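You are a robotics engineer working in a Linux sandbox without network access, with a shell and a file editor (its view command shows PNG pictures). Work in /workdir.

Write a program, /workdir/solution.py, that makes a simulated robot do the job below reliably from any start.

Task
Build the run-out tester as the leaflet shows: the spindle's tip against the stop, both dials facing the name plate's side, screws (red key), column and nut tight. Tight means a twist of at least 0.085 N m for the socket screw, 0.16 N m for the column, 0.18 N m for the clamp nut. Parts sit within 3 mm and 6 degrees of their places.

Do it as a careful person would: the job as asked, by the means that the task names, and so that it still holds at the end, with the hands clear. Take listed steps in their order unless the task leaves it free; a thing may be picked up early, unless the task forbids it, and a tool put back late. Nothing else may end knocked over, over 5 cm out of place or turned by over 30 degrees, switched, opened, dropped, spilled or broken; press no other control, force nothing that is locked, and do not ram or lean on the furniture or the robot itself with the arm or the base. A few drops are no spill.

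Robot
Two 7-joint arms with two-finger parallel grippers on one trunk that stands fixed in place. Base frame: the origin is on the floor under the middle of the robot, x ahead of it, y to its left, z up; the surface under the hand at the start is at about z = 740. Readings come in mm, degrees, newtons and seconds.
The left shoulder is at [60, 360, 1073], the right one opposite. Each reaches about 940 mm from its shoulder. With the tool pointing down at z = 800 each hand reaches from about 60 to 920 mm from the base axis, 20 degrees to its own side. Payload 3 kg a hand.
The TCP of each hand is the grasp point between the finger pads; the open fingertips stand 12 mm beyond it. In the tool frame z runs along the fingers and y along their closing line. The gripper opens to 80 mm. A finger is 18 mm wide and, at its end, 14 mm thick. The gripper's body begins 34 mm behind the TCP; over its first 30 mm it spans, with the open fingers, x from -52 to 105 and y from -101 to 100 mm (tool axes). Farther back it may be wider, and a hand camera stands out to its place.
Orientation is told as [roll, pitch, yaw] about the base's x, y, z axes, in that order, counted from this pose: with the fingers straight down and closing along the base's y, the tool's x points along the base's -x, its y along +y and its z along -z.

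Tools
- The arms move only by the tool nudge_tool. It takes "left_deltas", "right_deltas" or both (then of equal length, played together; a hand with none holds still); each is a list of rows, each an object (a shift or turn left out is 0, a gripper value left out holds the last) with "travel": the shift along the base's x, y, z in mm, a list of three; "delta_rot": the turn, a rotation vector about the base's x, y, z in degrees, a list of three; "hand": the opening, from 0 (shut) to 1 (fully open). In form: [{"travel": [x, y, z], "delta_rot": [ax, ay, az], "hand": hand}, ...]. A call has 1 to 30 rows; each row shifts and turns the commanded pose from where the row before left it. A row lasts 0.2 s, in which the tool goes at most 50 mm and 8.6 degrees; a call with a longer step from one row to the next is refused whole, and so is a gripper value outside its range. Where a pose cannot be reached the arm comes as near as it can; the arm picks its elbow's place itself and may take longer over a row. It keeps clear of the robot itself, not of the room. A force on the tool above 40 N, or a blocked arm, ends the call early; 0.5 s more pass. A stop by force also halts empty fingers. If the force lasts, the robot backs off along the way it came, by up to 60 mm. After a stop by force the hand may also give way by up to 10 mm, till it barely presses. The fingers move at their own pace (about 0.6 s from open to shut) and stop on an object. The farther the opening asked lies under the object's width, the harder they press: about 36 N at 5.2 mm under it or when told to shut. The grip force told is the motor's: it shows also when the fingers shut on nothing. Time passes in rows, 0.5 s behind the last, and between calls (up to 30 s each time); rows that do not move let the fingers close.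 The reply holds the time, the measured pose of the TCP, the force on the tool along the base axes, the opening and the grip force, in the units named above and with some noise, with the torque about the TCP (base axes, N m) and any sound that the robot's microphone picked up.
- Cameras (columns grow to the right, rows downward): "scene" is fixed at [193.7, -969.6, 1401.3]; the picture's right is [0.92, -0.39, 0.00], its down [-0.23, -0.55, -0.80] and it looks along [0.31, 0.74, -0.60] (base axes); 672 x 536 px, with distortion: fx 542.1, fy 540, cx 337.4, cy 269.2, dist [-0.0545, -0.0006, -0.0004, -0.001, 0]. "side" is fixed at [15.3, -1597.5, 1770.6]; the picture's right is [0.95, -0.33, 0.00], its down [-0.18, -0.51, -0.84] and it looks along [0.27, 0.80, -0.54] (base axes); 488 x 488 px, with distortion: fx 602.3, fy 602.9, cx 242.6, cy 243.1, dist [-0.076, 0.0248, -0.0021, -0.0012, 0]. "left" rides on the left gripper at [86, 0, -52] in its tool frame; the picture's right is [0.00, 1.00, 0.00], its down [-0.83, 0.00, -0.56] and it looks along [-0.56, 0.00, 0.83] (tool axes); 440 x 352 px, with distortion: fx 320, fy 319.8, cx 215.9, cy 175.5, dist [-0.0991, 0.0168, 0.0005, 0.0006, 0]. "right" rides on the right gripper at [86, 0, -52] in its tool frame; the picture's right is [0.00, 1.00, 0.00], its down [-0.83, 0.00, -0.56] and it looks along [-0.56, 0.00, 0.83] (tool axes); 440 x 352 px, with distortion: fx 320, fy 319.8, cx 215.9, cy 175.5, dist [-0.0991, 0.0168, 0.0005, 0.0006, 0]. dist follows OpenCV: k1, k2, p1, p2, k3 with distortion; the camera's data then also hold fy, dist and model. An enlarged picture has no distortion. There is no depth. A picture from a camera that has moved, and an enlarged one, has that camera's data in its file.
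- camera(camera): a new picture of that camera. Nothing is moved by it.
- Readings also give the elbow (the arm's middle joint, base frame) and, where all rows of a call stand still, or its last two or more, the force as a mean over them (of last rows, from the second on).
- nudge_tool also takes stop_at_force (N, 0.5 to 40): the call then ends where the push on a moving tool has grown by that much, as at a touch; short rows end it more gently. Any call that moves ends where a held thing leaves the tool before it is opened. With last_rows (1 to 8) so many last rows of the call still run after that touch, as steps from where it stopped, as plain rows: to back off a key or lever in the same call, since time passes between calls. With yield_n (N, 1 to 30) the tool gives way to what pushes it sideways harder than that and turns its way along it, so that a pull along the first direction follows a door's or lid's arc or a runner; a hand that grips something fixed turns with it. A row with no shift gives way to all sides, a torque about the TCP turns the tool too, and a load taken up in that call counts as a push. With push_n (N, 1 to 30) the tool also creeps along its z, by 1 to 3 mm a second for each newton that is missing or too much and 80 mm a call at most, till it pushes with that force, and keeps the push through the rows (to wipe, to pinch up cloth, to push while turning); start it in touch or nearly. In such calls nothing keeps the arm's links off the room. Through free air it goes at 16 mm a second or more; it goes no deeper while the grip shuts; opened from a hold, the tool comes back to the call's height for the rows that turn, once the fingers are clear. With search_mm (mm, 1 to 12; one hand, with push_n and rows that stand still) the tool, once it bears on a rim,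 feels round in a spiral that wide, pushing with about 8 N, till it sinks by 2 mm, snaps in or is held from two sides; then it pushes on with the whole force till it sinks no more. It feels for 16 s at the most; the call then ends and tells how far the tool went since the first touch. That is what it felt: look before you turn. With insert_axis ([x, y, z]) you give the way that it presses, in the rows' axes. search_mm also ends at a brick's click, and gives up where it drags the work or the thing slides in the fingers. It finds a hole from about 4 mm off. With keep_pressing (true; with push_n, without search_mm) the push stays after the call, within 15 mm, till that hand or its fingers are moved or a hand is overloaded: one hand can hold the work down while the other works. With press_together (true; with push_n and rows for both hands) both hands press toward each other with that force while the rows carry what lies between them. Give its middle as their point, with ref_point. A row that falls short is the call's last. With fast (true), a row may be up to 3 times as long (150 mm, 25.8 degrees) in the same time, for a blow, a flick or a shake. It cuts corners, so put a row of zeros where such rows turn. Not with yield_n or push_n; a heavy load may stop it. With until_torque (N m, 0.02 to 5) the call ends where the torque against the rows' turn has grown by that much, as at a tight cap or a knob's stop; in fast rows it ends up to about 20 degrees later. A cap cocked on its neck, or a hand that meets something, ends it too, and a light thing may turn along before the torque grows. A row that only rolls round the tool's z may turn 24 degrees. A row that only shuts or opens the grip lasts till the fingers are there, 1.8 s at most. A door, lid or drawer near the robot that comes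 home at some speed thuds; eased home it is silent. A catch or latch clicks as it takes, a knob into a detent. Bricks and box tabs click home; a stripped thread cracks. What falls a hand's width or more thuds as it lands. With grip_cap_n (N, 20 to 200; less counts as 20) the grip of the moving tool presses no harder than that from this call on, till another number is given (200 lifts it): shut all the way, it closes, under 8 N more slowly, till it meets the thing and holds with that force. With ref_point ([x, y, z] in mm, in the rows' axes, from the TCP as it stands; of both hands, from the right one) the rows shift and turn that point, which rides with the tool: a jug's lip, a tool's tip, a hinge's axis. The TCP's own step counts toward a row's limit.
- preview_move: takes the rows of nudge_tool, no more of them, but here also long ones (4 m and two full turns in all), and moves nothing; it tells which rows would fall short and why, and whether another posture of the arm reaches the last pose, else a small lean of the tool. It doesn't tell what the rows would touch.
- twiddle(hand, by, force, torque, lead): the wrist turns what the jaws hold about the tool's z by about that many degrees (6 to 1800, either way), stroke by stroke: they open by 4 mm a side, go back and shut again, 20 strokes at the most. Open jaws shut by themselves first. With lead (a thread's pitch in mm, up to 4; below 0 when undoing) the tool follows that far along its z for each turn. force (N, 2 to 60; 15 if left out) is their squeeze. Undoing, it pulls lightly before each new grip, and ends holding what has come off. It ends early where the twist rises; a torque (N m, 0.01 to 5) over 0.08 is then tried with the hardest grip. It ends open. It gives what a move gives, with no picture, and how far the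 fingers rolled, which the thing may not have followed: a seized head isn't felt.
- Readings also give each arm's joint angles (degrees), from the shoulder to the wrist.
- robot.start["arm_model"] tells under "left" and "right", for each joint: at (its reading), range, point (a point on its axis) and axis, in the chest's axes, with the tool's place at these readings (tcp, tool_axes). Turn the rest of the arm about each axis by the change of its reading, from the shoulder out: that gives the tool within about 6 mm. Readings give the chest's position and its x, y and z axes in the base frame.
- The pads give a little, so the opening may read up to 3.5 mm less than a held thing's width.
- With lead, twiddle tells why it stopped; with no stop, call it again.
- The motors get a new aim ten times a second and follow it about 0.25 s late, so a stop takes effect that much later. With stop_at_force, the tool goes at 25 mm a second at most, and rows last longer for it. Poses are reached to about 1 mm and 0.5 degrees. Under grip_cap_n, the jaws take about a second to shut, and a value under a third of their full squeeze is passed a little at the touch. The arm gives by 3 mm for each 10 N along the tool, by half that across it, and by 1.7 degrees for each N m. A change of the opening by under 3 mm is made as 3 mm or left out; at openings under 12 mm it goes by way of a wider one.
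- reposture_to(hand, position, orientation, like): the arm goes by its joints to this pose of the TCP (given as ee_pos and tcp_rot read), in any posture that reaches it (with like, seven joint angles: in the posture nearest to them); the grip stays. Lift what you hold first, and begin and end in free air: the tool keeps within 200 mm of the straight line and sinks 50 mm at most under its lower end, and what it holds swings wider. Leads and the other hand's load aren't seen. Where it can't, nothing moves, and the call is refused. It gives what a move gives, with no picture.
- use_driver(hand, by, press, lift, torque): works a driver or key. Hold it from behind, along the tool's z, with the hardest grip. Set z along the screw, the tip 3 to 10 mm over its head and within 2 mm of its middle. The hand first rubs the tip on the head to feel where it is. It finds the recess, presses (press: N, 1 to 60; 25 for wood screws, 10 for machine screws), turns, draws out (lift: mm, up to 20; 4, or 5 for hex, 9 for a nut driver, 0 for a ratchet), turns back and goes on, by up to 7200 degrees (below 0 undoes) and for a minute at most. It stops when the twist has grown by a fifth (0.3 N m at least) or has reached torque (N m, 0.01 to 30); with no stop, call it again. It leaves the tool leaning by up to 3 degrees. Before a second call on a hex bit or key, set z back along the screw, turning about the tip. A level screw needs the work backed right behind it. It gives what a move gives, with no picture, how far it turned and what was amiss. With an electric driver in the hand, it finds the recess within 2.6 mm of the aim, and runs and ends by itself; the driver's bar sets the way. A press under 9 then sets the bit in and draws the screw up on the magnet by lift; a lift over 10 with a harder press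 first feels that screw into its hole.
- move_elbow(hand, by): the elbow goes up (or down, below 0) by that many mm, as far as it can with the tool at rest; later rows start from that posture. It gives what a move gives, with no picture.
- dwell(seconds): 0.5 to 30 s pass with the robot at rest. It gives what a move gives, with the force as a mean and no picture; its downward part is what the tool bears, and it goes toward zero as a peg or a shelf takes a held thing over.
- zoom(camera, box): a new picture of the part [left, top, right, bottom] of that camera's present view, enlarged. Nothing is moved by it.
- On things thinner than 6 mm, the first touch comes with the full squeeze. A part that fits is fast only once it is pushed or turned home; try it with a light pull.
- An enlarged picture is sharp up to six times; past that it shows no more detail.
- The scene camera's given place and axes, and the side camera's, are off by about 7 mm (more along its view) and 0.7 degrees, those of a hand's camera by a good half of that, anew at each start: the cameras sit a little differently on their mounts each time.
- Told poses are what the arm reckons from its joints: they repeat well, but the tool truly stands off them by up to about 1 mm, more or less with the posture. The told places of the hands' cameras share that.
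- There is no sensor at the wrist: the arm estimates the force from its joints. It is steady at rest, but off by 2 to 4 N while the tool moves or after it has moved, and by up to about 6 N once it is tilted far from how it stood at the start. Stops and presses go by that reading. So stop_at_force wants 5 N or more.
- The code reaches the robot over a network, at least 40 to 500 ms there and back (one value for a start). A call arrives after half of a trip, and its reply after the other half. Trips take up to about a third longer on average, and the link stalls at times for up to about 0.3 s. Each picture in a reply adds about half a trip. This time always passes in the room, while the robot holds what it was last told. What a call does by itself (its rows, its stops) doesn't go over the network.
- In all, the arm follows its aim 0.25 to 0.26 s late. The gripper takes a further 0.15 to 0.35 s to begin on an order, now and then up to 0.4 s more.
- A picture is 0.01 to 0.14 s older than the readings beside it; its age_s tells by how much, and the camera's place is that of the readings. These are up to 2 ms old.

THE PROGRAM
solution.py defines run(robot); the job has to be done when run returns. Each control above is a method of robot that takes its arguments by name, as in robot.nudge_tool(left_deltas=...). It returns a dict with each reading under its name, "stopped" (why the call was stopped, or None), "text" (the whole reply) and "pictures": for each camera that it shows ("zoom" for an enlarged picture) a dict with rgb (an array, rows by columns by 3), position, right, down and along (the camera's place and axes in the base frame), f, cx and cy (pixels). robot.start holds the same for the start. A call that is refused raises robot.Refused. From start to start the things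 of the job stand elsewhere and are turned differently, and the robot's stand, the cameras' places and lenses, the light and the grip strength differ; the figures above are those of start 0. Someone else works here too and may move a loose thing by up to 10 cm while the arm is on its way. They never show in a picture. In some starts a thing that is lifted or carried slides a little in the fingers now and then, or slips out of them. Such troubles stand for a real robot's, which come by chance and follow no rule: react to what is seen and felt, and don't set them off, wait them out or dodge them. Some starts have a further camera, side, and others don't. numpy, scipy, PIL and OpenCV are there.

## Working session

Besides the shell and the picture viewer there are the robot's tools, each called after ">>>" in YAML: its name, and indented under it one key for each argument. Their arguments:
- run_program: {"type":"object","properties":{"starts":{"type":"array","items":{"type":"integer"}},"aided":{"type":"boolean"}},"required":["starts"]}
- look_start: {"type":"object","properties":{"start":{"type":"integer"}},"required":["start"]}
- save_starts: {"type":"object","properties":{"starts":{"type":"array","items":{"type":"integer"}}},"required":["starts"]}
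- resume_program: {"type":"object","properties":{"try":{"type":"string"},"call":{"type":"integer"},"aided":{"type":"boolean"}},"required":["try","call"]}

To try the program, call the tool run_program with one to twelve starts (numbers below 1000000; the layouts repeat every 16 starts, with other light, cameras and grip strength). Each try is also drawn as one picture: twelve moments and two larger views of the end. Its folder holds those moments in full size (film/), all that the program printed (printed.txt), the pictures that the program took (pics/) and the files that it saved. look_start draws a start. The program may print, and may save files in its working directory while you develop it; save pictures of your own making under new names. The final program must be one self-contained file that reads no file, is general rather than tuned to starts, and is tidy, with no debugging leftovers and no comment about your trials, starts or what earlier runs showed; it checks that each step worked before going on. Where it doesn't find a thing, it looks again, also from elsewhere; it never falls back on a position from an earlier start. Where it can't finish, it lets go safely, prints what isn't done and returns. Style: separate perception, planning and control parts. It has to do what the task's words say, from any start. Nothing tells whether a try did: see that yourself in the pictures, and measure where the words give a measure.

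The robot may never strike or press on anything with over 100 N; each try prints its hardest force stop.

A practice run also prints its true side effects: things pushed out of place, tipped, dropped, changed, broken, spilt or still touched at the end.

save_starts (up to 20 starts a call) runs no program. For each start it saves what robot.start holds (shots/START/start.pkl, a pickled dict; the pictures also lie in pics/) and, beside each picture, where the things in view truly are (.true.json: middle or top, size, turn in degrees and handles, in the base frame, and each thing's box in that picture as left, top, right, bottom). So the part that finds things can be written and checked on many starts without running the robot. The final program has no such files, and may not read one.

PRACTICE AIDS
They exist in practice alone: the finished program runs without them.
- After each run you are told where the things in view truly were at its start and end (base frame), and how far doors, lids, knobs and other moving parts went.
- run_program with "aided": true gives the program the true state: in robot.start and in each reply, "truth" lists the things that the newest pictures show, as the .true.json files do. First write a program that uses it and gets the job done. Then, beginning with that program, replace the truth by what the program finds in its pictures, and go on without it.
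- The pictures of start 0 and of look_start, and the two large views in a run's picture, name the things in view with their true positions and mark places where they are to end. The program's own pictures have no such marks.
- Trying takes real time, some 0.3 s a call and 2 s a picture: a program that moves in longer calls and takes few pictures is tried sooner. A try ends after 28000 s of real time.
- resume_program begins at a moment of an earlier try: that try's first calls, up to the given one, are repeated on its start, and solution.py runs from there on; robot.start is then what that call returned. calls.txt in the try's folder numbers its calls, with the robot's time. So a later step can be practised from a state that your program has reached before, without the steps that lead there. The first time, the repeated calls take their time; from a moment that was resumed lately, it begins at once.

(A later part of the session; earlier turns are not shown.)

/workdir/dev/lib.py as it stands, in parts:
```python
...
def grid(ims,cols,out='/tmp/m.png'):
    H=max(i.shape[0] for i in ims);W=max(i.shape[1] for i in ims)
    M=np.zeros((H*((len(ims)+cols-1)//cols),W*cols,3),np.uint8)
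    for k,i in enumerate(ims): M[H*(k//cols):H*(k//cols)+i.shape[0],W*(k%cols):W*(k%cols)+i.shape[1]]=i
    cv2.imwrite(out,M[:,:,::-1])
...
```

```bash
cd /workdir && cat src/40_search.py src/50_kinematics.py src/70_control.py
```

```text
# ======================================================================================
# Perception: the search for things whose place is not known
# ======================================================================================

FOUND = 0.3     # the least rating at which a thing counts as seen


def some(items, most):
    """At most so many of the items, evenly picked."""
    return items[np.linspace(0, len(items) - 1, min(len(items), most)).astype(int)]


def directions(count):
    """Unit vectors spread evenly over the sphere."""
    k = np.arange(count) + 0.5
    z = 1 - 2 * k / count
    return np.column_stack([np.sqrt(1 - z * z) * np.cos(2.39996 * k), np.sqrt(1 - z * z) * np.sin(2.39996 * k), z])


def cell_size(kind):
    return 1.0 if kind.shape.radius < 13 else 1.5 if kind.shape.radius < 35 else 2.0


@lru_cache(maxsize=None)
def usual_looks(kind):
    """The mean length of the edges, and the mean area, that a thing shows."""
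    looks = [Looks(kind, kind.shape.centre + 330 * eye, 1.5 * cell_size(kind)) for eye in directions(20)]
    return np.mean([(look.length, look.area) for look in looks], axis=0)


class Looks:
    """How a shape looks from one eye, as points: edges, coloured spots, and a halo of other colours.

    A pattern's score is weights @ values + bias: the more it shows of what is there, the higher."""

    def __init__(self, kind, eye, cell, ceiling=np.inf):
        shape = kind.shape
        edges, tangents = shape.outline(eye)
        flat = (edges - shape.centre) @ frame(eye - shape.centre, X)[:, :2]
        apart = np.sort(np.unique(np.floor(flat / cell), axis=0, return_index=True)[1])
        edges, tangents = edges[apart], tangents[apart]
        spots, colours, areas = shape.face(eye)
        halo = shape.halo(eye, edges, tangents, cell)
        e, s, h = (some(np.flatnonzero(np.abs(points[:, 2]) < ceiling), most) for points, most in
                   ((edges, 110 if shape.radius > 100 else 70), (spots, 36), (halo, 24)))
        self.points = np.vstack([edges[e], spots[s], halo[h]])
        self.tangents = tangents[e]
        self.colours = DIRECTIONS + np.concatenate([colours[s], np.full(len(h), kind.colour)])
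        self.length, self.area = len(edges) * cell, areas.sum()
        self.weights = np.concatenate([np.full(len(e), 1 / max(len(e), 1)), areas[s] / areas[s].sum(),
                                       np.full(len(h), -1 / max(len(h), 1))]).astype(np.float32)
        self.parts = np.repeat([0, 1, 2], [len(e), len(s), len(h)])

    def scaled(self, kind, power=0.8):
        """The weights and the bias of the score."""
        length, area = (np.array([self.length, self.area]) / usual_looks(kind)) ** power
        return (self.weights * np.array([length, area, 0.4], np.float32)[self.parts]), -0.3 * length - 0.45 * area

    def cells(self, project):
        """The layer and the place of each point, for a projection onto a patch."""
        at = project(self.points)
        along = project(self.points[:len(self.tangents)] + 0.1 * self.tangents) - at[..., :len(self.tangents), :]
        colours = np.broadcast_to(self.colours, (*at.shape[:-2], len(self.colours)))
        return np.concatenate([direction_layer(along), colours], axis=-1), at


def sliding(layers, reach, stride=1):
    """A function that scores a pattern at the shifts within reach (cells) of the layers' middle."""
    reach = np.broadcast_to(reach, 2)
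    windows = np.lib.stride_tricks.sliding_window_view(layers, tuple(2 * reach[::-1] + 1), axis=(1, 2))
    room = np.array(windows.shape[2:0:-1]) - 1
    windows = windows[..., ::stride, ::stride]

    def scores(numbers, cells, weights):
        u, v = np.clip(np.rint(cells).astype(int) + room // 2, 0, room).T
        return (weights @ windows[numbers, v, u].reshape(len(u), -1)).reshape(windows.shape[3:])

    return scores


def distinct(candidates, kind, most, distance, angle):
    """The best of (score, pose) pairs, without those that are much like a better one."""
    kept = []
    for score, T in sorted(candidates, key=lambda c: -c[0]):
        if len(kept) < most and all(d > distance or a > angle for d, a in (unlike(kind, T, K) for _, K in kept)):
            kept.append((score, T))
    return kept


def unlike(kind, A, B):
    """How far apart two poses of a thing are in mm and degrees, as far as it shows."""
    distance = float(np.linalg.norm(apply(A, kind.shape.centre) - apply(B, kind.shape.centre)))
    return distance, min(angle_between(A[:3, 2], C[:3, 2]) if kind.round else gap(A, C)[1] for C in kind.likenesses(B))


def ground_layers(views, z, res):
    """The views redrawn on a level over the whole bench and blended, with the pose of the middle cell."""
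    T = pose((600, 0, z))
    patches = [Patch(view, view.colours(), view.silhouette(view.blockers, 14), T, res, (int(750 / res), int(1000 / res)))
               for view in views]
    weights = [patch.valid * np.float32(view.scale(T[:3, 3]) ** 2) for patch, view in zip(patches, views)]
    return (sum(p.layers * w for p, w in zip(patches, weights)) + 0.25e-6) / (sum(weights) + 1e-6), T


def find_fixture(kind, views, z, yaws, taken=()):
    """The rough pose of a large thing that stands flat at height z, away from those taken; or None."""
    res, reach = 4.0, np.array([110, 170])
    layers, middle = ground_layers(views, z, res)
    looks = Looks(kind, 2000 * Z, 12.0, ceiling=50 if kind is LEAFLET else 15)
    x, y = np.meshgrid(*(middle[i, 3] + res * np.arange(-n, n + 1) for i, n in enumerate(reach)))
    free = np.all([np.hypot(x - other.T[0, 3], y - other.T[1, 3]) > 150 for other in taken], axis=0)
    slide, best, T = sliding(layers, reach), 0.7, None
    for yaw in yaws:
        R = turn(Z, yaw)
        scores = free * slide(*looks.cells(lambda p: (p @ R.T)[:, :2] / res), looks.weights)
        k = np.unravel_index(scores.argmax(), scores.shape)
        if scores[k] > best:
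            best, T = scores[k], pose((x[k], y[k], z), R)
    return T


def identify(things, kinds, views):
    """Settles which of some oblong things is of which kind, and which way round each lies."""
    def best_way(thing, kind):
        ways = [Thing(kind, thing.T @ spin(Z, yaw)) for yaw in (0, 180)]
        return max(((edge_score(way, views)[0], way) for way in ways), key=lambda rated: rated[0])

    options = [[best_way(thing, kind) for thing, kind in zip(order, kinds)] for order in itertools.permutations(things)]
    return [way for _, way in max(options, key=lambda option: sum(score for score, _ in option))]


@lru_cache(maxsize=None)
def patterns(kind):
    """The kind's patterns in a patch from all sides: (rotation in the patch's axes, bias, layers, cells, weights)."""
    res, radius = cell_size(kind), kind.shape.radius
    if kind.round:
        tilts = np.radians(np.arange(0, 181, 10))
        eyes = np.column_stack([np.sin(tilts), 0 * tilts, np.cos(tilts)])
    else:
        eyes = directions(170)
    rolls = np.array([turn(Z, a) for a in np.linspace(0, 360, int(np.clip(2.2 * radius / res, 24, 60)), endpoint=False)])
    found = []
    for eye in eyes:
        looks = Looks(kind, kind.shape.centre + 330 * eye, 1.5 * res)
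        weights, bias = looks.scaled(kind)
        rotations = rolls @ frame(eye, Z).T

        def project(points):
            q = (points - kind.shape.centre) @ rotations.transpose(0, 2, 1)
            return q[..., :2] * 330 / (330 - q[..., 2:]) / res

        found += [(R, bias, numbers, cells, weights) for R, numbers, cells in zip(rotations, *looks.cells(project))]
    return found


class Evidence:
    """Some views, and what in them is not explained by the things that are already known."""

    def __init__(self, views, fixtures, known):
        self.views, self.things = views, list(fixtures)
        boards = [thing for thing in fixtures if thing.kind.colour == WOOD]
        self.colours = [view.colours(boards) for view in views]
        self.covered = [view.silhouette(view.blockers, 3) for view in views]
        for view, colours in zip(views, self.colours):
            self.discount(view, colours, fixtures)
        for thing in known:
            self.explain(thing)

    @staticmethod
    def discount(view, colours, fixtures):
        """Takes out what only looks like a part: the grey fixtures, the base's dark sides, and holes."""
        colours[view.silhouette([thing for thing in fixtures if thing.kind.colour == GREY], 1), LIGHT] = 0.3
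        dark = view.silhouette([thing for thing in fixtures if thing.kind.colour == GREY], 2).astype(np.uint8)
        for thing in fixtures:
            pixels = lambda points: np.rint(view.project(apply(thing.T, points))).astype(np.int32)
            if thing.kind is BASE:
                cv2.fillConvexPoly(dark, pixels(rectangle((-97, 97), (-72, 72), 0)), 0)
            for centre, radius in thing.shape.holes:
                cv2.circle(dark, pixels(centre).tolist(), int(min(radius * view.scale(apply(thing.T, centre)) + 2, 99)), 1, -1)
        colours[dark > 0, DARK] *= 0.3

    def explain(self, thing):
        self.things.append(thing)
        for view, colours in zip(self.views, self.colours):
            colours[view.silhouette([thing], 1), :WOOD] *= 0.2

    def places(self, kind, allowed, most):
        """Where blobs of the kind's colour and size lie, the plainest first."""
        size = np.sqrt(usual_looks(kind)[1])
        found = []
        for view, colours, covered in zip(self.views, self.colours, self.covered):
            sigma = float(np.clip(0.3 * size * view.scale(view.on_level([view.c], BOARD_Z)[0]), 1.5, 40))
            image = colours[..., kind.colour] * ~covered
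            blobs = cv2.GaussianBlur(image, (0, 0), sigma) - cv2.GaussianBlur(image, (0, 0), 3 * sigma)
            v, u = np.nonzero((blobs == cv2.dilate(blobs, np.ones((int(2 * sigma) | 1,) * 2, np.uint8))) & (blobs > 0.05))
            if len(u):
                points = view.on_level(np.column_stack([u, v]), BOARD_Z + (100 if kind is KEY else 8))
                keep = allowed(points)
                found += zip(blobs[v, u][keep], points[keep])
        merged = []
        for strength, point in sorted(found, key=lambda f: -f[0]):
            near = [m for m in merged if np.linalg.norm(m[1] / m[0] - point) < 0.45 * kind.shape.radius + 6]
            if near:
                near[0][:] = near[0][0] + strength, near[0][1] + strength * point
            else:
                merged.append([strength, strength * point])
        return [total / strength for strength, total in sorted(merged, key=lambda m: -m[0])[:most]]

    def patch(self, number, point, res, half):
        """A view's patch that faces its camera; what stands in front of the point's level is blanked out."""
        view = self.views[number]
        patch = Patch(view, self.colours[number], self.covered[number], pose(point, frame(view.eye - point, X)), res, half)
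        sight = patch.points.reshape(-1, 3) - view.eye
        level = view.eye + sight * ((point[2] + 4 - view.eye[2]) / np.minimum(sight[:, 2:], -1e-3))
        patch.blank(~view.sees(level, self.things).reshape(patch.valid.shape))
        return patch

    def guesses(self, kind, point):
        """Rough rated poses of a thing near a point: its patterns are slid over each view, and the views vote."""
        res, shape = cell_size(kind), kind.shape
        reach = 2 * int((0.5 * shape.radius + 14) / res / 2)
        patches = [self.patch(i, point, res, int(shape.radius / res) + reach + 4)
                   for i, view in enumerate(self.views) if view.inside(view.project(point), 3)]
        patches = sorted(patches, key=lambda patch: -patch.valid.mean())[:3]
        if not patches:
            return []
        rotations = np.array([R for R, *_ in patterns(kind)])
        tried = patches[0].T[:3, :3] @ rotations
        signature = lambda R: R[:, :, 2] if kind.round else R.reshape(-1, 9)
        steps = np.arange(-reach, reach + 1, 1.5) * res
        centres = point + np.array(list(itertools.product(steps, steps, steps[::2] * 1.3)))
        centres = centres[(centres[:, 2] > TABLE_Z) & (np.linalg.norm(centres - point, axis=1) < 1.1 * reach * res)]
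        votes = []
        for patch in patches:
            slide = sliding(patch.layers, reach, 2)
            scores = np.array([slide(*pattern).ravel() + np.float32(bias) for _, bias, *pattern in patterns(kind)])
            nearest = cKDTree(signature(patch.T[:3, :3] @ rotations)).query(signature(tried))[1]
            u, v = np.clip(np.rint((patch.cells(centres) + reach) / 2).astype(int), 0, reach).T
            votes.append((scores[nearest], v * (reach + 1) + u))
        hopeful = np.argsort(-sum(scores.max(axis=1) for scores, _ in votes))[:1200]
        lowest = ((shape.corners - shape.centre) @ tried[hopeful, 2].T).min(axis=0)[:, None] + centres[:, 2]
        total = sum(scores[hopeful][:, cell] for scores, cell in votes) / len(votes)
        total -= 0.02 * np.maximum(TABLE_Z - 2 - lowest, 0) + 0.004 * np.maximum(lowest - BOARD_Z - 2, 0)
        best = total.argmax(axis=1)
        rated = [(total[k, best[k]], pose(centres[best[k]], tried[hopeful[k]]) @ pose(-shape.centre))
                 for k in np.argsort(-total.max(axis=1))[:60]]
        return distinct(rated, kind, 7, 4, 17)

    def rate(self, thing, expected=False):
        """How well a thing at its pose explains the views (1 is very well); and how many views' worth show it.

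        A pose that shows more of the thing rates higher, unless the thing is expected to be just there."""
        total = shares = 0.0
        for view, colours in zip(self.views, self.colours):
            matches = Matches(view, thing, 1.0, self.things)
            if matches.count < 4:
                continue
            looks = Looks(thing.kind, apply(inverse(thing.T), view.eye), 1.5 * cell_size(thing.kind))
            weights, bias = looks.scaled(thing.kind, 0.0 if expected else 0.8)
            points = apply(thing.T, looks.points[looks.parts > 0])
            seen = view.sees(points, self.things)
            u, v = np.rint(view.project(points[seen])).astype(int).T
            paint = np.where(looks.parts[looks.parts > 0] == 1, 0.7, 0.1)
            paint[seen] = colours[v, u, looks.colours[seen] - DIRECTIONS]
            edges = np.full(len(looks.tangents), 1.6 * matches.residuals(thing.T)[1].mean())
            total += matches.share * (weights @ np.concatenate([edges, paint]) + bias)
            shares += matches.share
        sunk = max([TABLE_Z - apply(thing.T, thing.shape.corners)[:, 2].min()] +
                   [overlap(thing, other) for other in self.things if other.kind.shape.radius > 100 and not stowed(thing, other)])
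        return total / (shares + 1e-9) - 0.08 * max(sunk - 2, 0), shares

    def settle(self, kind, T, expected=False):
        """The rating and the pose of a thing that is fitted from T on."""
        thing = Thing(kind, T)
        fit([thing], self.views, (4, 3, 2, 1.2), self.things, [Prior(T, (5, 5, 5), (15, 15, 15))], stride=2)
        score, share = self.rate(thing, expected)
        return score * min(1.0, share / 0.8), thing.T

    def polish(self, kind, score, T):
        """Tries turned copies of a fitted pose, for as long as one of them fits better."""
        middle = pose(kind.shape.centre)
        turns = [spin(axis, a) for axis in ((X, Y) if kind.round else (X, Y, Z)) for a in (-25, 25, 180)]
        turns += [spin(Z, a) for a in (-55, 55, -90, 90, -130, 130) if kind is DIAL]
        while True:
            best = max((self.settle(kind, T @ middle @ S @ inverse(middle)) for S in turns), key=lambda rated: rated[0])
            if best[0] < score + 0.02:
                return score, kind.likenesses(T)[0]
            score, T = best

    def search(self, kind, allowed, hints=(), most=4):
        """Rated poses of things of a kind, the best first. Hints are poses that are likely."""
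        rated = [(score + 0.3, T) for score, T in (self.settle(kind, T, True) for T in hints) if score > FOUND]
        if len(rated) < kind.count:
            rough = [guess for point in self.places(kind, allowed, most) for guess in self.guesses(kind, point)]
            fitted = [self.settle(kind, T) for _, T in distinct(rough, kind, 3 * most + 2, 3, 12)]
            apart = distinct(fitted, kind, kind.count + 1, 0.5 * kind.shape.radius, 180)
            rated += [self.polish(kind, *entry) for entry in apart if entry[0] > FOUND - 0.15]
        return rated

    def find(self, things, allowed, hints=lambda kind: (), most=3):
        """Gives poses to as many of the things as it can, to the surest first."""
        for colour in dict.fromkeys(thing.kind.colour for thing in things):
            for attempt in range(2):
                missing = [thing for thing in things if thing.kind.colour == colour and thing.T is None]
                pool = [(score, kind, T) for kind in dict.fromkeys(thing.kind for thing in missing)
                        for score, T in self.search(kind, allowed, hints(kind), most + kind.count) if score > FOUND]
                if not self.accept(missing, pool):
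                    break

    def accept(self, missing, pool):
        """Hands out rated poses, which must not run into each other; tells whether any was taken."""
        taken = False
        while pool:
            score, kind, T = max(pool, key=lambda entry: entry[0] + 0.2 * np.log(entry[1].shape.radius))
            thing = next(thing for thing in missing if thing.kind is kind and thing.T is None)
            thing.T, thing.score, taken = T, score, True
            self.explain(thing)
            wanted = {thing.kind for thing in missing if thing.T is None}
            pool = [(self.rate(Thing(k, P))[0] if overlap(Thing(k, P), thing) > -10 else s, k, P) for s, k, P in pool
                    if k in wanted and overlap(Thing(k, P), thing) < 3]
            pool = [entry for entry in pool if entry[0] > FOUND]
        return taken


def overlap(thing, other):
    """How deep a thing's corners and skin lie in another thing."""
    if np.linalg.norm(thing.centre - other.centre) > thing.shape.radius + other.shape.radius:
        return -np.inf
    return float(-other.shape.distance(apply(inverse(other.T) @ thing.T, thing.shape.skin[::3])).min())


def stowed(thing, fixture):
    """Whether a thing stands upright over a fixture, so that it may be in a hole or on a peg."""
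    return thing.T[2, 2] > 0.98 and thing.kind not in (VEE, ARM, SPINDLE) and thing.centre[2] > fixture.T[2, 3] + 3
# ======================================================================================
# Planning: what the arms can reach
# ======================================================================================

DOWN = np.diag([-1.0, 1.0, -1.0])       # the tool with its fingers straight down, at yaw 0


def tool_rotation(yaw, pitch=0.0):
    """Fingers down, turned by yaw; a pitch above 0 raises the camera's side."""
    return turn(Z, yaw) @ turn(Y, pitch) @ DOWN


def swing_and_yaw(R):
    """A tool rotation as the lean of its z axis (a rotation vector) and the yaw before that lean."""
    swing = unit(np.cross(-Z, R[:, 2])) * angle_between(-Z, R[:, 2])
    level = Rotation.from_rotvec(-swing, degrees=True).as_matrix() @ R @ DOWN
    return swing, heading(level[:, 0])


def glide(A, B, extra_turns=0, step=48.0, turn_step=8.3, roll_step=22.0):
    """Evenly spaced poses from A (left out) to B; extra_turns picks the other way round."""
    (swing_a, yaw_a), (swing_b, yaw_b) = swing_and_yaw(A[:3, :3]), swing_and_yaw(B[:3, :3])
    roll = (yaw_b - yaw_a + 180) % 360 - 180 + 360 * extra_turns
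    travel, lean = B[:3, 3] - A[:3, 3], swing_b - swing_a
    only_roll = np.linalg.norm(travel) < 1e-6 and np.linalg.norm(lean) < 1e-6
    n = int(np.ceil(max(1e-6, np.linalg.norm(travel) / step,
                        np.hypot(roll, np.linalg.norm(lean)) / (roll_step if only_roll else turn_step))))
    while True:
        s = np.arange(1, n + 1) / n
        swings = Rotation.from_rotvec(swing_a + np.outer(s, lean), degrees=True).as_matrix()
        poses = [pose(A[:3, 3] + k * travel, S @ tool_rotation(yaw_a + k * roll)) for k, S in zip(s, swings)]
        if only_roll or max(gap(a, b)[1] for a, b in zip([A] + poses, poses)) <= turn_step + 0.2:
            return poses
        n += 1


class Chain:
    """The joints of one arm. All methods work on many postures at once."""

    def __init__(self, model, chest):
        self.rest = np.array(model["at"], float)
        self.low, self.high = np.array(model["range"], float).T
        self.points = apply(chest, model["point"])
        self.axes = unit(model["axis"]) @ chest[:3, :3].T
        u, _, vt = np.linalg.svd(np.array(model["tool_axes"], float).T)
        self.tool = chest @ pose(model["tcp"], u @ vt)

    def forward(self, q):
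        """The tool poses, and the points and axes of the joints."""
        R, p = np.tile(np.eye(3), (len(q), 1, 1)), np.zeros((len(q), 3))
        points, axes = [], []
        for j, angle in enumerate(np.radians(q - self.rest).T):
            points.append(R @ self.points[j] + p)
            axes.append(R @ self.axes[j])
            K = np.cross(np.eye(3), self.axes[j])
            R = R @ (np.eye(3) + np.sin(angle)[:, None, None] * K + (1 - np.cos(angle))[:, None, None] * (K @ K))
            p = points[-1] - R @ self.points[j]
        T = np.tile(np.eye(4), (len(q), 1, 1))
        T[:, :3, :3], T[:, :3, 3] = R, p
        return T @ self.tool, np.stack(points, 1), np.stack(axes, 1)

    def follow(self, q, targets, iterations=3):
        """Small joint steps toward target poses: the new joints and what is left over in mm."""
        for _ in range(iterations + 1):
            T, points, axes = self.forward(q)
            turn_left = Rotation.from_matrix(targets[:, :3, :3] @ T[:, :3, :3].transpose(0, 2, 1)).as_rotvec()
            error = np.hstack([(targets[:, :3, 3] - T[:, :3, 3]) / 300, turn_left])
            if _ == iterations:
                return q, 300 * np.linalg.norm(error, axis=1)
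            J = np.concatenate([np.cross(axes, T[:, None, :3, 3] - points) / 300, axes], axis=2)
            room = np.minimum(q - self.low, self.high - q)
            ease = np.clip(room / 15, 0.05, 1)[:, :, None]
            step = (J * ease) @ np.linalg.solve(J.transpose(0, 2, 1) @ (J * ease) + 1e-3 * np.eye(6), error[:, :, None])
            step = np.degrees(step[:, :, 0])
            step /= np.maximum(np.abs(step).max(axis=1, keepdims=True) / 20, 1)
            q = np.clip(q + step, self.low, self.high)

    def margin(self, q):
        return np.minimum(q - self.low, self.high - q).min(axis=-1)
# ======================================================================================
# Control: the two arms
# ======================================================================================

SIDES = ("left", "right")
FULL_OPENING = 80.0
CAMERA_IN_TOOL = pose((86, 0, -52), frame((-0.5623, 0, 0.8269), Y))


class Arm:
    """One arm: its last readings and the pose that it was last told."""

    def __init__(self, side, start):
        self.side = side
        chest = pose(start["chest position"], np.array(start["chest axes"], float).T)
        self.chain = Chain(start["arm_model"][side], chest)
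        self.mount = np.eye(4)
        self.read(start)
        self.aim = self.T.copy()

    def read(self, reply):
        get = lambda name: np.array(reply[f"{self.side}_{name}"], float)
        self.T = pose(get("ee_pos"), Rotation.from_euler("xyz", get("tcp_rot"), degrees=True).as_matrix() @ DOWN)
        self.joints, self.force, self.torque = get("joint angles"), get("contact_force"), get("wrist_torque")
        self.width, self.squeeze = float(get("grip_width")), float(get("finger_force"))


class Rig:
    """The robot's controls, with the arms' state kept up to date."""

    def __init__(self, robot):
        self.robot = robot
        self.left, self.right = self.arms = [Arm(side, robot.start) for side in SIDES]

    def other(self, arm):
        return self.right if arm is self.left else self.left

    def call(self, tool, **arguments):
        reply = getattr(self.robot, tool)(**arguments)
        if "left_ee_pos" in reply:
            for arm in self.arms:
                arm.read(reply)
        return reply

    def play(self, paths, openings=None, **options):
        """Sends {arm: poses} as rows, 30 a call; returns the last reply, which may tell of a stop."""
        length = max(len(path) for path in paths.values())
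        paths = {arm: [arm.aim] + list(path) + [path[-1]] * (length - len(path)) for arm, path in paths.items()}
        for first in range(0, length, 30):
            rows = {}
            for arm, path in paths.items():
                part = path[first:first + 31]
                rows[arm.side + "_deltas"] = [
                    {"travel": (b[:3, 3] - a[:3, 3]).round(4).tolist(),
                     "delta_rot": rotvec(b[:3, :3] @ a[:3, :3].T).round(4).tolist()} for a, b in zip(part, part[1:])]
                if openings and arm in openings:
                    rows[arm.side + "_deltas"][0]["hand"] = float(np.clip(openings[arm] / FULL_OPENING, 0, 1))
                arm.aim = part[-1]
            reply = self.call("nudge_tool", **rows, **options)
            if reply["stopped"]:
                for arm in paths:
                    arm.aim = arm.T.copy()
                break
        return reply
```

```bash
cd /workdir && cat dev/build.py dev/lib.py dev/collect.py dev/t_fix.py dev/dbg.py dev/par.sh dev/show.py; ls runs shots
```

```text
import sys, glob
files=sorted(glob.glob('/workdir/src/*.py'))
src='\n\n'.join(open(f).read().rstrip('\n')+'\n' for f in files)
for extra in sys.argv[1:]: src+='\n\n'+open(extra).read()
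open('/workdir/solution.py','w').write(src)
compile(src,'solution.py','exec'); print(len(src.splitlines()),'lines')
import sys, glob, pickle, json, numpy as np, cv2
def load(upto='99'):
    src=''.join(open(f).read()+'\n\n' for f in sorted(glob.glob('/workdir/src/*.py')) if f.split('/')[-1][:2]<=upto)
    open('/tmp/_sol.py','w').write(src)
    g={'__name__':'sol'}
    import types; m=types.ModuleType('sol'); sys.modules['sol']=m
    exec(compile(src,'/tmp/_sol.py','exec'),m.__dict__)
    return m
def draw(view,things,k=2,others=(),crop=None,size=300):
    import sol
    im=view.rgb; off=np.zeros(2)
    if crop is not None:
        c=view.project(crop[0]); h=crop[1]*view.scale(crop[0]); k=size/(2*h); off=c-h
        im=cv2.warpAffine(im,np.array([[k,0,-k*off[0]],[0,k,-k*off[1]]]),(size,size),flags=cv2.INTER_CUBIC)
    else: im=cv2.resize(im,None,fx=k,fy=k,interpolation=cv2.INTER_CUBIC); off=np.array([.5/k-.5]*2)
    im=im.copy()
    cols=[(255,0,0),(0,255,0),(0,255,255),(255,0,255),(255,255,0)]
    for i,t in enumerate(things):
        if t.T is None: continue
        p,_=t.shape.outline(sol.apply(sol.inverse(t.T),view.eye)); p=sol.apply(t.T,p)
        for q in view.project(p[view.sees(p,[o for o in others if o is not t])]):
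            q=(q-off)*k; cv2.circle(im,(int(q[0]*16),int(q[1]*16)),10,cols[i%5],-1,cv2.LINE_AA,4)
    return im
def grid(ims,cols,out='/tmp/m.png'):
    H=max(i.shape[0] for i in ims);W=max(i.shape[1] for i in ims)
    M=np.zeros((H*((len(ims)+cols-1)//cols),W*cols,3),np.uint8)
    for k,i in enumerate(ims): M[H*(k//cols):H*(k//cols)+i.shape[0],W*(k%cols):W*(k%cols)+i.shape[1]]=i
    cv2.imwrite(out,M[:,:,::-1])
def survey(n):
    f=glob.glob(f'/workdir/runs/00[78]_start{16+n}/log.pkl')[0]
    return pickle.load(open(f,'rb'))
def truth(n):
    out=[]
    for f in sorted(glob.glob(f'/workdir/shots/{n%16}/pics/*.true.json')):
        for t in json.load(open(f))['things']:
            if not any(t['name']==o['name'] and t['centre']==o['centre'] for o in out): out.append(t)
    return out
import pickle
def view_pose(P,dist,yaw,pitch):
    R=tool_rotation(yaw,pitch); C=pose(R=R)@CAMERA_IN_TOOL
    return pose(np.array(P,float)-C[:3,2]*dist-C[:3,3],R)
def run(robot):
    rig=Rig(robot); L,R=rig.arms; log=[]; moves=[]
    truth={}
    def note(r):
        for t in r.get('truth',[]) if isinstance(r.get('truth'),list) else r.get('truth',{}).get('things',[]):
            truth[(t['name'],tuple(t['centre']))]=t
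    def find(n): return next((t for t in truth.values() if t['name']==n),None)
    note(robot.start)
    def shot(tag,goals):
        paths={a:glide(a.aim,T) for a,T in goals.items()}; q0={a:a.joints for a in goals}
        r=rig.play(paths)
        for a in goals:
            moves.append((a.side,q0[a],paths[a],a.joints,a.T,r['stopped']))
            if gap(a.T,goals[a])[0]>4: print(tag,a.side,'short',gap(a.T,goals[a]),a.joints,[l for l in r['text'].split('\n') if not l.startswith(('left_','right_','chest','t:'))][:3])
        if tag:
            for a in goals:
                if tag[0]=='B' and a.side[0]!=tag[1]: continue
                p=robot.camera(camera=a.side); note(p)
                log.append(dict(tag=tag,side=a.side,pic=p['pictures'][a.side],T=a.T,width=a.width,q=a.joints))
    shot('high',{L:view_pose((480,280,740),520,0,34),R:view_pose((480,-260,740),520,0,34)})
    b=np.array(find('tester base')['centre'])+[0,0,11]
    k=np.array(find('guide rod')['centre']); vb=np.array([k[0]-25,k[1]+100,750])
    k=np.array(find('gauge arm')['centre']); gb=np.array([k[0]+100,k[1]-60,750])
    for tag,yaw,pitch in (('top',0,36),('s1',85,6),('s2',-85,6)):
        shot(tag,{L:view_pose(vb,420,yaw,pitch),R:view_pose(gb,430,yaw,pitch)})
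    parkL,parkR=pose((450,400,1050),DOWN),pose((450,-420,1050),DOWN)
    for i,(yaw,pitch) in enumerate(((-75,0),(0,36),(75,0))):
        shot(f'Br{i}',{R:view_pose(b,260,yaw,pitch),**({L:parkL} if i==0 else {})})
    shot('',{R:parkR})
    for i,(yaw,pitch) in enumerate(((-75,0),(0,36),(75,0))):
        shot(f'Bl{i}',{L:view_pose(b,260,yaw,pitch)})
    pickle.dump(dict(log=log,moves=moves,truth=list(truth.values()),start={k:v for k,v in robot.start.items() if k!='pictures'}),open('log.pkl','wb'))
import sys,time; sys.path.insert(0,'dev'); from lib import *
S=load('40'); from sol import *
NAME={'vee block':VEE,'socket screw':SCREW,'guide rod':ROD,'end stop':STOP,'test spindle':SPINDLE,'column':COLUMN,'height sleeve':SLEEVE,'gauge arm':ARM,'thrust washer':WASHER,'clamp nut':NUT,'dial indicator':DIAL}
def views_of(n):
    d=survey(n); cams={'left':Camera(),'right':Camera()}
    for l in d['log'][:2]: cams[l['side']].balance(l['pic']['rgb'])
    V=[View(l['pic'],cams[l['side']],[Thing(Kind('hand',hand_shape(round(l['width'])),DARK),l['T'])]) for l in d['log']]
    return d,cams,V
def fixtures(V,cams):
    F=[]
    for kind,z,yaws in ((BASE,BASE_Z,np.arange(0,180,3)),(VEE_BOARD,BOARD_Z,np.arange(0,180,2.5)),(VEE_BOARD,BOARD_Z,np.arange(0,180,2.5))):
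        F.append(Thing(kind,find_fixture(kind,V[:2],z,yaws,F)))
    for reaches in ((12,9,7,5,4,3),(4,3,2,1.5,1.2)):
        fit(F,V,reaches,F,[lying_flat(pose([*t.T[:2,3],z],t.T[:3,:3])) for t,z in zip(F,(762,750,750))],list(cams.values()),stride=2)
        F=identify(F[:1],[BASE],V)+identify(F[1:],[VEE_BOARD,GAUGE_BOARD],V)
    return F
def report(n,things,d):
    tr=[t for t in truth(n)+d['truth'] if t['name'] in NAME]; s=''
    for t in things:
        if t.T is None: s+=f' [{t.kind.name} MISSING]'; continue
        c=[u for u in tr if NAME[u['name']] is t.kind]
        if not c: s+=f' {t.kind.name[:4]}?{t.score:.2f}'; continue
        u=min(c,key=lambda u:np.linalg.norm(t.centre-u['centre'])); e=np.linalg.norm(t.centre-u['centre']); tilt=angle_between(t.T[:3,2],Z)
        if t.kind.flip is X: tilt=min(tilt,180-tilt); u=dict(u,tilt=min(u['tilt'],180-u['tilt']))
        bad=e>3 or abs(tilt-u['tilt'])>7
        s+=f" [{t.kind.name} e{e:.1f} t{tilt:.0f}/{u['tilt']} s{t.score:.2f}]" if bad else f' {t.kind.name[:3]}{t.score:.2f}'
    return s
if __name__=='__main__':
  for n in map(int,sys.argv[1:]):
    t0=time.time(); d,cams,V=views_of(n); F=fixtures(V,cams); t1=time.time()
    things=[Thing(k) for k in PARTS for _ in range(k.count)]
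    def hints(kind): return [b.T@T for b in F for k,T in HOLDERS.get(kind,[]) if b.kind is k]
    for b,vs,ks in ((F[1],[V[2],V[4],V[6]],(KEY,VEE,STOP,SPINDLE,ROD,SCREW)),(F[2],[V[3],V[5],V[7]],(ARM,WASHER,DIAL,COLUMN,SLEEVE,NUT))):
        ev=Evidence(vs,F,[t for t in things if t.T is not None])
        ev.find([t for t in things if t.kind in ks],lambda p:(np.abs(apply(inverse(b.T),p)[:,:2])<(240,235)).all(1),hints)
    print(n,report(n,things,d),round(t1-t0),round(time.time()-t1),flush=True)
    pickle.dump(([(t.kind.name,t.T) for t in F+things],[c.mount for c in cams.values()]),open(f'/tmp/fix{n}.pkl','wb'))
import sys; sys.path.insert(0,'dev'); from t_fix import *
KINDS={k.name:k for k in PARTS+(BASE,VEE_BOARD,GAUGE_BOARD)}
def setup(n):
    d,cams,V=views_of(n); th,mo=pickle.load(open(f'/tmp/fix{n}.pkl','rb'))
    for c,m in zip(cams.values(),mo): c.mount=m
    for v in V: v.place()
    return V,[Thing(KINDS[k],T) for k,T in th]
if __name__=='__main__':
  ims=[]
  for n,kind,vs,c in ((2,VEE,(2,4,6),None),(0,DIAL,(3,5,7),None)):
    V,th=setup(n); ev=Evidence([V[i] for i in vs],th[:3],[])
    for p in ev.places(kind,lambda p:(np.abs(apply(inverse(th[1+vs[0]%2].T),p)[:,:2])<(240,235)).all(1),4):
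        g=ev.guesses(kind,p); r=[ev.settle(kind,T) for s,T in g]
        print(p.round(),[(round(float(s),2),round(float(f),2),round(angle_between(T[:3,2],Z)),round(angle_between(F[:3,2],Z))) for (s,T),(f,F) in zip(g,r)])
        if max(s for s,T in g)>.7:
          for k in (0,1): ims+=[draw(V[i],[Thing(kind,g[k][1]),Thing(kind,r[k][1])],crop=(p,50),size=250) for i in vs]
  grid(ims,6)
#!/bin/bash
# par.sh script args...: runs half of the args on each cpu
export OMP_NUM_THREADS=1 OPENBLAS_NUM_THREADS=1
s=$1; shift; a=("$@"); h=$(( (${#a[@]}+1)/2 ))
python $s "${a[@]:0:$h}" > /tmp/o1 2>&1 &
python $s "${a[@]:$h}" > /tmp/o2 2>&1
wait; cat /tmp/o1 /tmp/o2
import sys; sys.path.insert(0,'dev'); from t_fix import *
ims=[]
KINDS={k.name:k for k in PARTS+(BASE,VEE_BOARD,GAUGE_BOARD)}
for a in sys.argv[1:]:
    n,name=a.split(':'); n=int(n); d,cams,V=views_of(n); th,mo=pickle.load(open(f'/tmp/fix{n}.pkl','rb'))
    for c,m in zip(cams.values(),mo): c.mount=m
    for v in V: v.place()
    th=[Thing(KINDS[k],T) for k,T in th if T is not None]
    tr=[t for t in truth(n) if t['name'].startswith(name)]
    for u in tr:
        c=np.array(u['centre']); vs=(2,4,6) if c[1]>th[0].T[1,3] else (3,5,7)
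        ims+=[draw(V[i],[t for t in th[3:] if np.linalg.norm(t.centre-c)<80],others=th,crop=(c,max(u['size'])*.6+12),size=290) for i in vs]
grid(ims,6)
runs:
002_start0
003_start0
004_start0
005_start1
006_start1
006_start2
006_start4
007_start16
007_start17
007_start18
007_start19
007_start20
007_start21
007_start22
007_start23
008_start24
008_start25
008_start26
008_start27
008_start28
008_start29
008_start30
008_start31

shots:
0
1
10
11
12
13
14
15
2
3
4
5
6
7
8
9
```

View /workdir/start0/pics/000_scene.png

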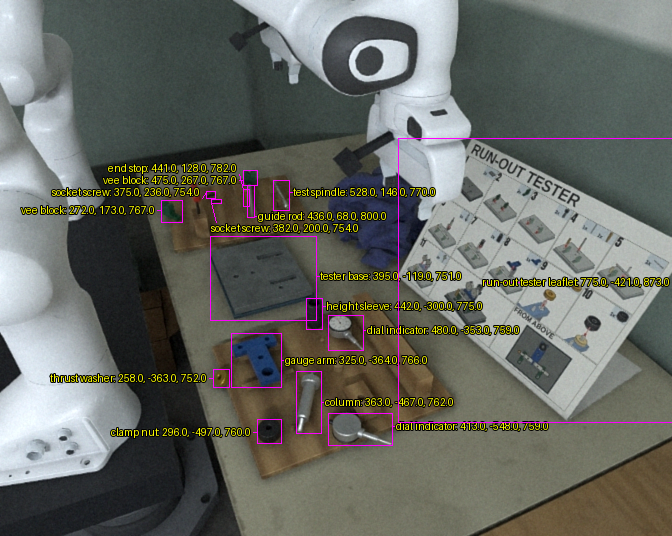

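```bash
cd /workdir && ls runs/002_start0/pics runs/003_start0/pics | head -60; cat shots/0/pics/000_scene.true.json | head -c 5000
```

```text
runs/002_start0/pics:
000_left.json
000_left.png
000_right.json
000_right.png
000_scene.json
000_scene.png
000_side.json
000_side.png
001_zoom.json
001_zoom.png
002_zoom.json
002_zoom.png
003_zoom.json
003_zoom.png
004_zoom.json
004_zoom.png
005_zoom.json
005_zoom.png
006_zoom.json
006_zoom.png
007_zoom.json
007_zoom.png
008_zoom.json
008_zoom.png
009_zoom.json
009_zoom.png
010_zoom.json
010_zoom.png
011_zoom.json
011_zoom.png
012_zoom.json
012_zoom.png

runs/003_start0/pics:
000_left.json
000_left.png
000_right.json
000_right.png
000_scene.json
000_scene.png
000_side.json
000_side.png
002_right.json
002_right.png
003_zoom.json
003_zoom.png
004_zoom.json
004_zoom.png
005_zoom.json
005_zoom.png
006_zoom.json
006_zoom.png
007_zoom.json
007_zoom.png
008_zoom.json
008_zoom.png
009_zoom.json
009_zoom.png
010_zoom.json
{"time_s": 0.0, "things": [{"name": "tester base", "centre": [395.0, -119.0, 751.0], "size": [208.0, 158.0, 22.0], "yaw": 90.0, "tilt": 0, "foot_top_z": [740.0, 762.0], "box": [210, 236, 316, 320]}, {"name": "vee block", "centre": [475.0, 267.0, 767.0], "size": [14.0, 53.0, 34.0], "yaw": -101.0, "tilt": 0, "foot_top_z": [750.0, 784.0], "box": [243, 170, 257, 185]}, {"name": "vee block", "centre": [272.0, 173.0, 767.0], "size": [14.0, 53.0, 34.0], "yaw": 28.0, "tilt": 0, "foot_top_z": [750.0, 784.0], "box": [161, 200, 182, 222]}, {"name": "end stop", "centre": [441.0, 128.0, 782.0], "size": [12.0, 12.0, 52.0], "yaw": -95.0, "tilt": 0, "foot_top_z": [756.0, 808.0], "box": [243, 189, 249, 206]}, {"name": "guide rod", "centre": [436.0, 68.0, 800.0], "size": [8.0, 8.0, 100.0], "yaw": -95.0, "tilt": 0, "foot_top_z": [750.0, 850.0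], "box": [247, 185, 254, 217]}, {"name": "test spindle", "centre": [528.0, 146.0, 770.0], "size": [12.0, 12.0, 140.0], "yaw": 172.0, "tilt": 90, "foot_top_z": [764.0, 776.0], "box": [273, 180, 289, 210]}, {"name": "height sleeve", "centre": [442.0, -300.0, 775.0], "size": [28.0, 28.0, 50.0], "yaw": 127.0, "tilt": 0, "foot_top_z": [750.0, 800.0], "box": [306, 298, 322, 329]}, {"name": "gauge arm", "centre": [325.0, -364.0, 766.0], "size": [72.0, 96.0, 12.0], "yaw": -179.0, "tilt": 0, "foot_top_z": [760.0, 772.0], "box": [231, 333, 281, 387]}, {"name": "thrust washer", "centre": [258.0, -363.0, 752.0], "size": [28.0, 28.0, 8.0], "yaw": 160.0, "tilt": 42, "foot_top_z": [738.0, 767.0], "box": [213, 369, 229, 387]}, {"name": "dial indicator", "centre": [480.0, -353.0, 759.0], "size": [42.0, 18.0, 96.0], "yaw": 11.0, "tilt": 90, "foot_top_z": [750.0, 768.0], "box": [328, 315, 363, 350]}, {"name": "dial indicator", "centre": [413.0, -548.0, 759.0], "size": [42.0, 18.0, 96.0], "yaw": -137.0, "tilt": 90, "foot_top_z": [750.0, 768.0], "box": [328, 413, 392, 445]}, {"name": "socket screw", "centre": [375.0, 236.0, 754.0], "size": [10.0, 10.0, 22.0], "yaw": 131.0, "tilt": 81, "foot_top_z": [746.0, 762.0], "box": [206, 191, 215, 198]}, {"name": "socket screw", "centre": [382.0, 200.0, 754.0], "size": [10.0, 10.0, 22.0], "yaw": 50.0, "tilt": 81, "foot_top_z": [746.0, 762.0], "box": [211, 199, 221, 203]}, {"name": "column", "centre": [363.0, -467.0, 762.0], "size": [28.0, 28.0, 106.0], "yaw": 143.0, "tilt": 95, "foot_top_z": [737.0, 786.0], "box": [296, 371, 321, 433]}, {"name": "clamp nut", "centre": [296.0, -497.0, 760.0], "size": [32.0, 32.0, 20.0], "yaw": 92.0, "tilt": 0, "foot_top_z": [750.0, 770.0], "box": [257, 419, 281, 443]}, {"name": "run-out tester leaflet", "centre": [775.0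, -421.0, 873.0], "size": [420.0, 193.0, 265.0], "yaw": -81.0, "tilt": 0, "foot_top_z": [740.0, 1005.0], "box": [398, 138, 681, 422]}]}
```

```bash
cd /workdir && ls runs/003_start0/pics | tr '\n' ' '; python - <<'E'
import sys; sys.path.insert(0,'dev')
from lib import *
import glob
fs=sorted(glob.glob('runs/003_start0/pics/*zoom.png'))
print(len(fs))
ims=[cv2.imread(f)[:,:,::-1] for f in fs[:12]]
grid(ims,4)
E
```

```text
000_left.json 000_left.png 000_right.json 000_right.png 000_scene.json 000_scene.png 000_side.json 000_side.png 002_right.json 002_right.png 003_zoom.json 003_zoom.png 004_zoom.json 004_zoom.png 005_zoom.json 005_zoom.png 006_zoom.json 006_zoom.png 007_zoom.json 007_zoom.png 008_zoom.json 008_zoom.png 009_zoom.json 009_zoom.png 010_zoom.json 010_zoom.png 011_zoom.json 011_zoom.png 012_zoom.json 012_zoom.png 013_zoom.json 013_zoom.png 014_zoom.json 014_zoom.png 015_zoom.json 015_zoom.png 016_zoom.json 016_zoom.png 018_zoom.json 018_zoom.png 019_zoom.json 019_zoom.png 16
```

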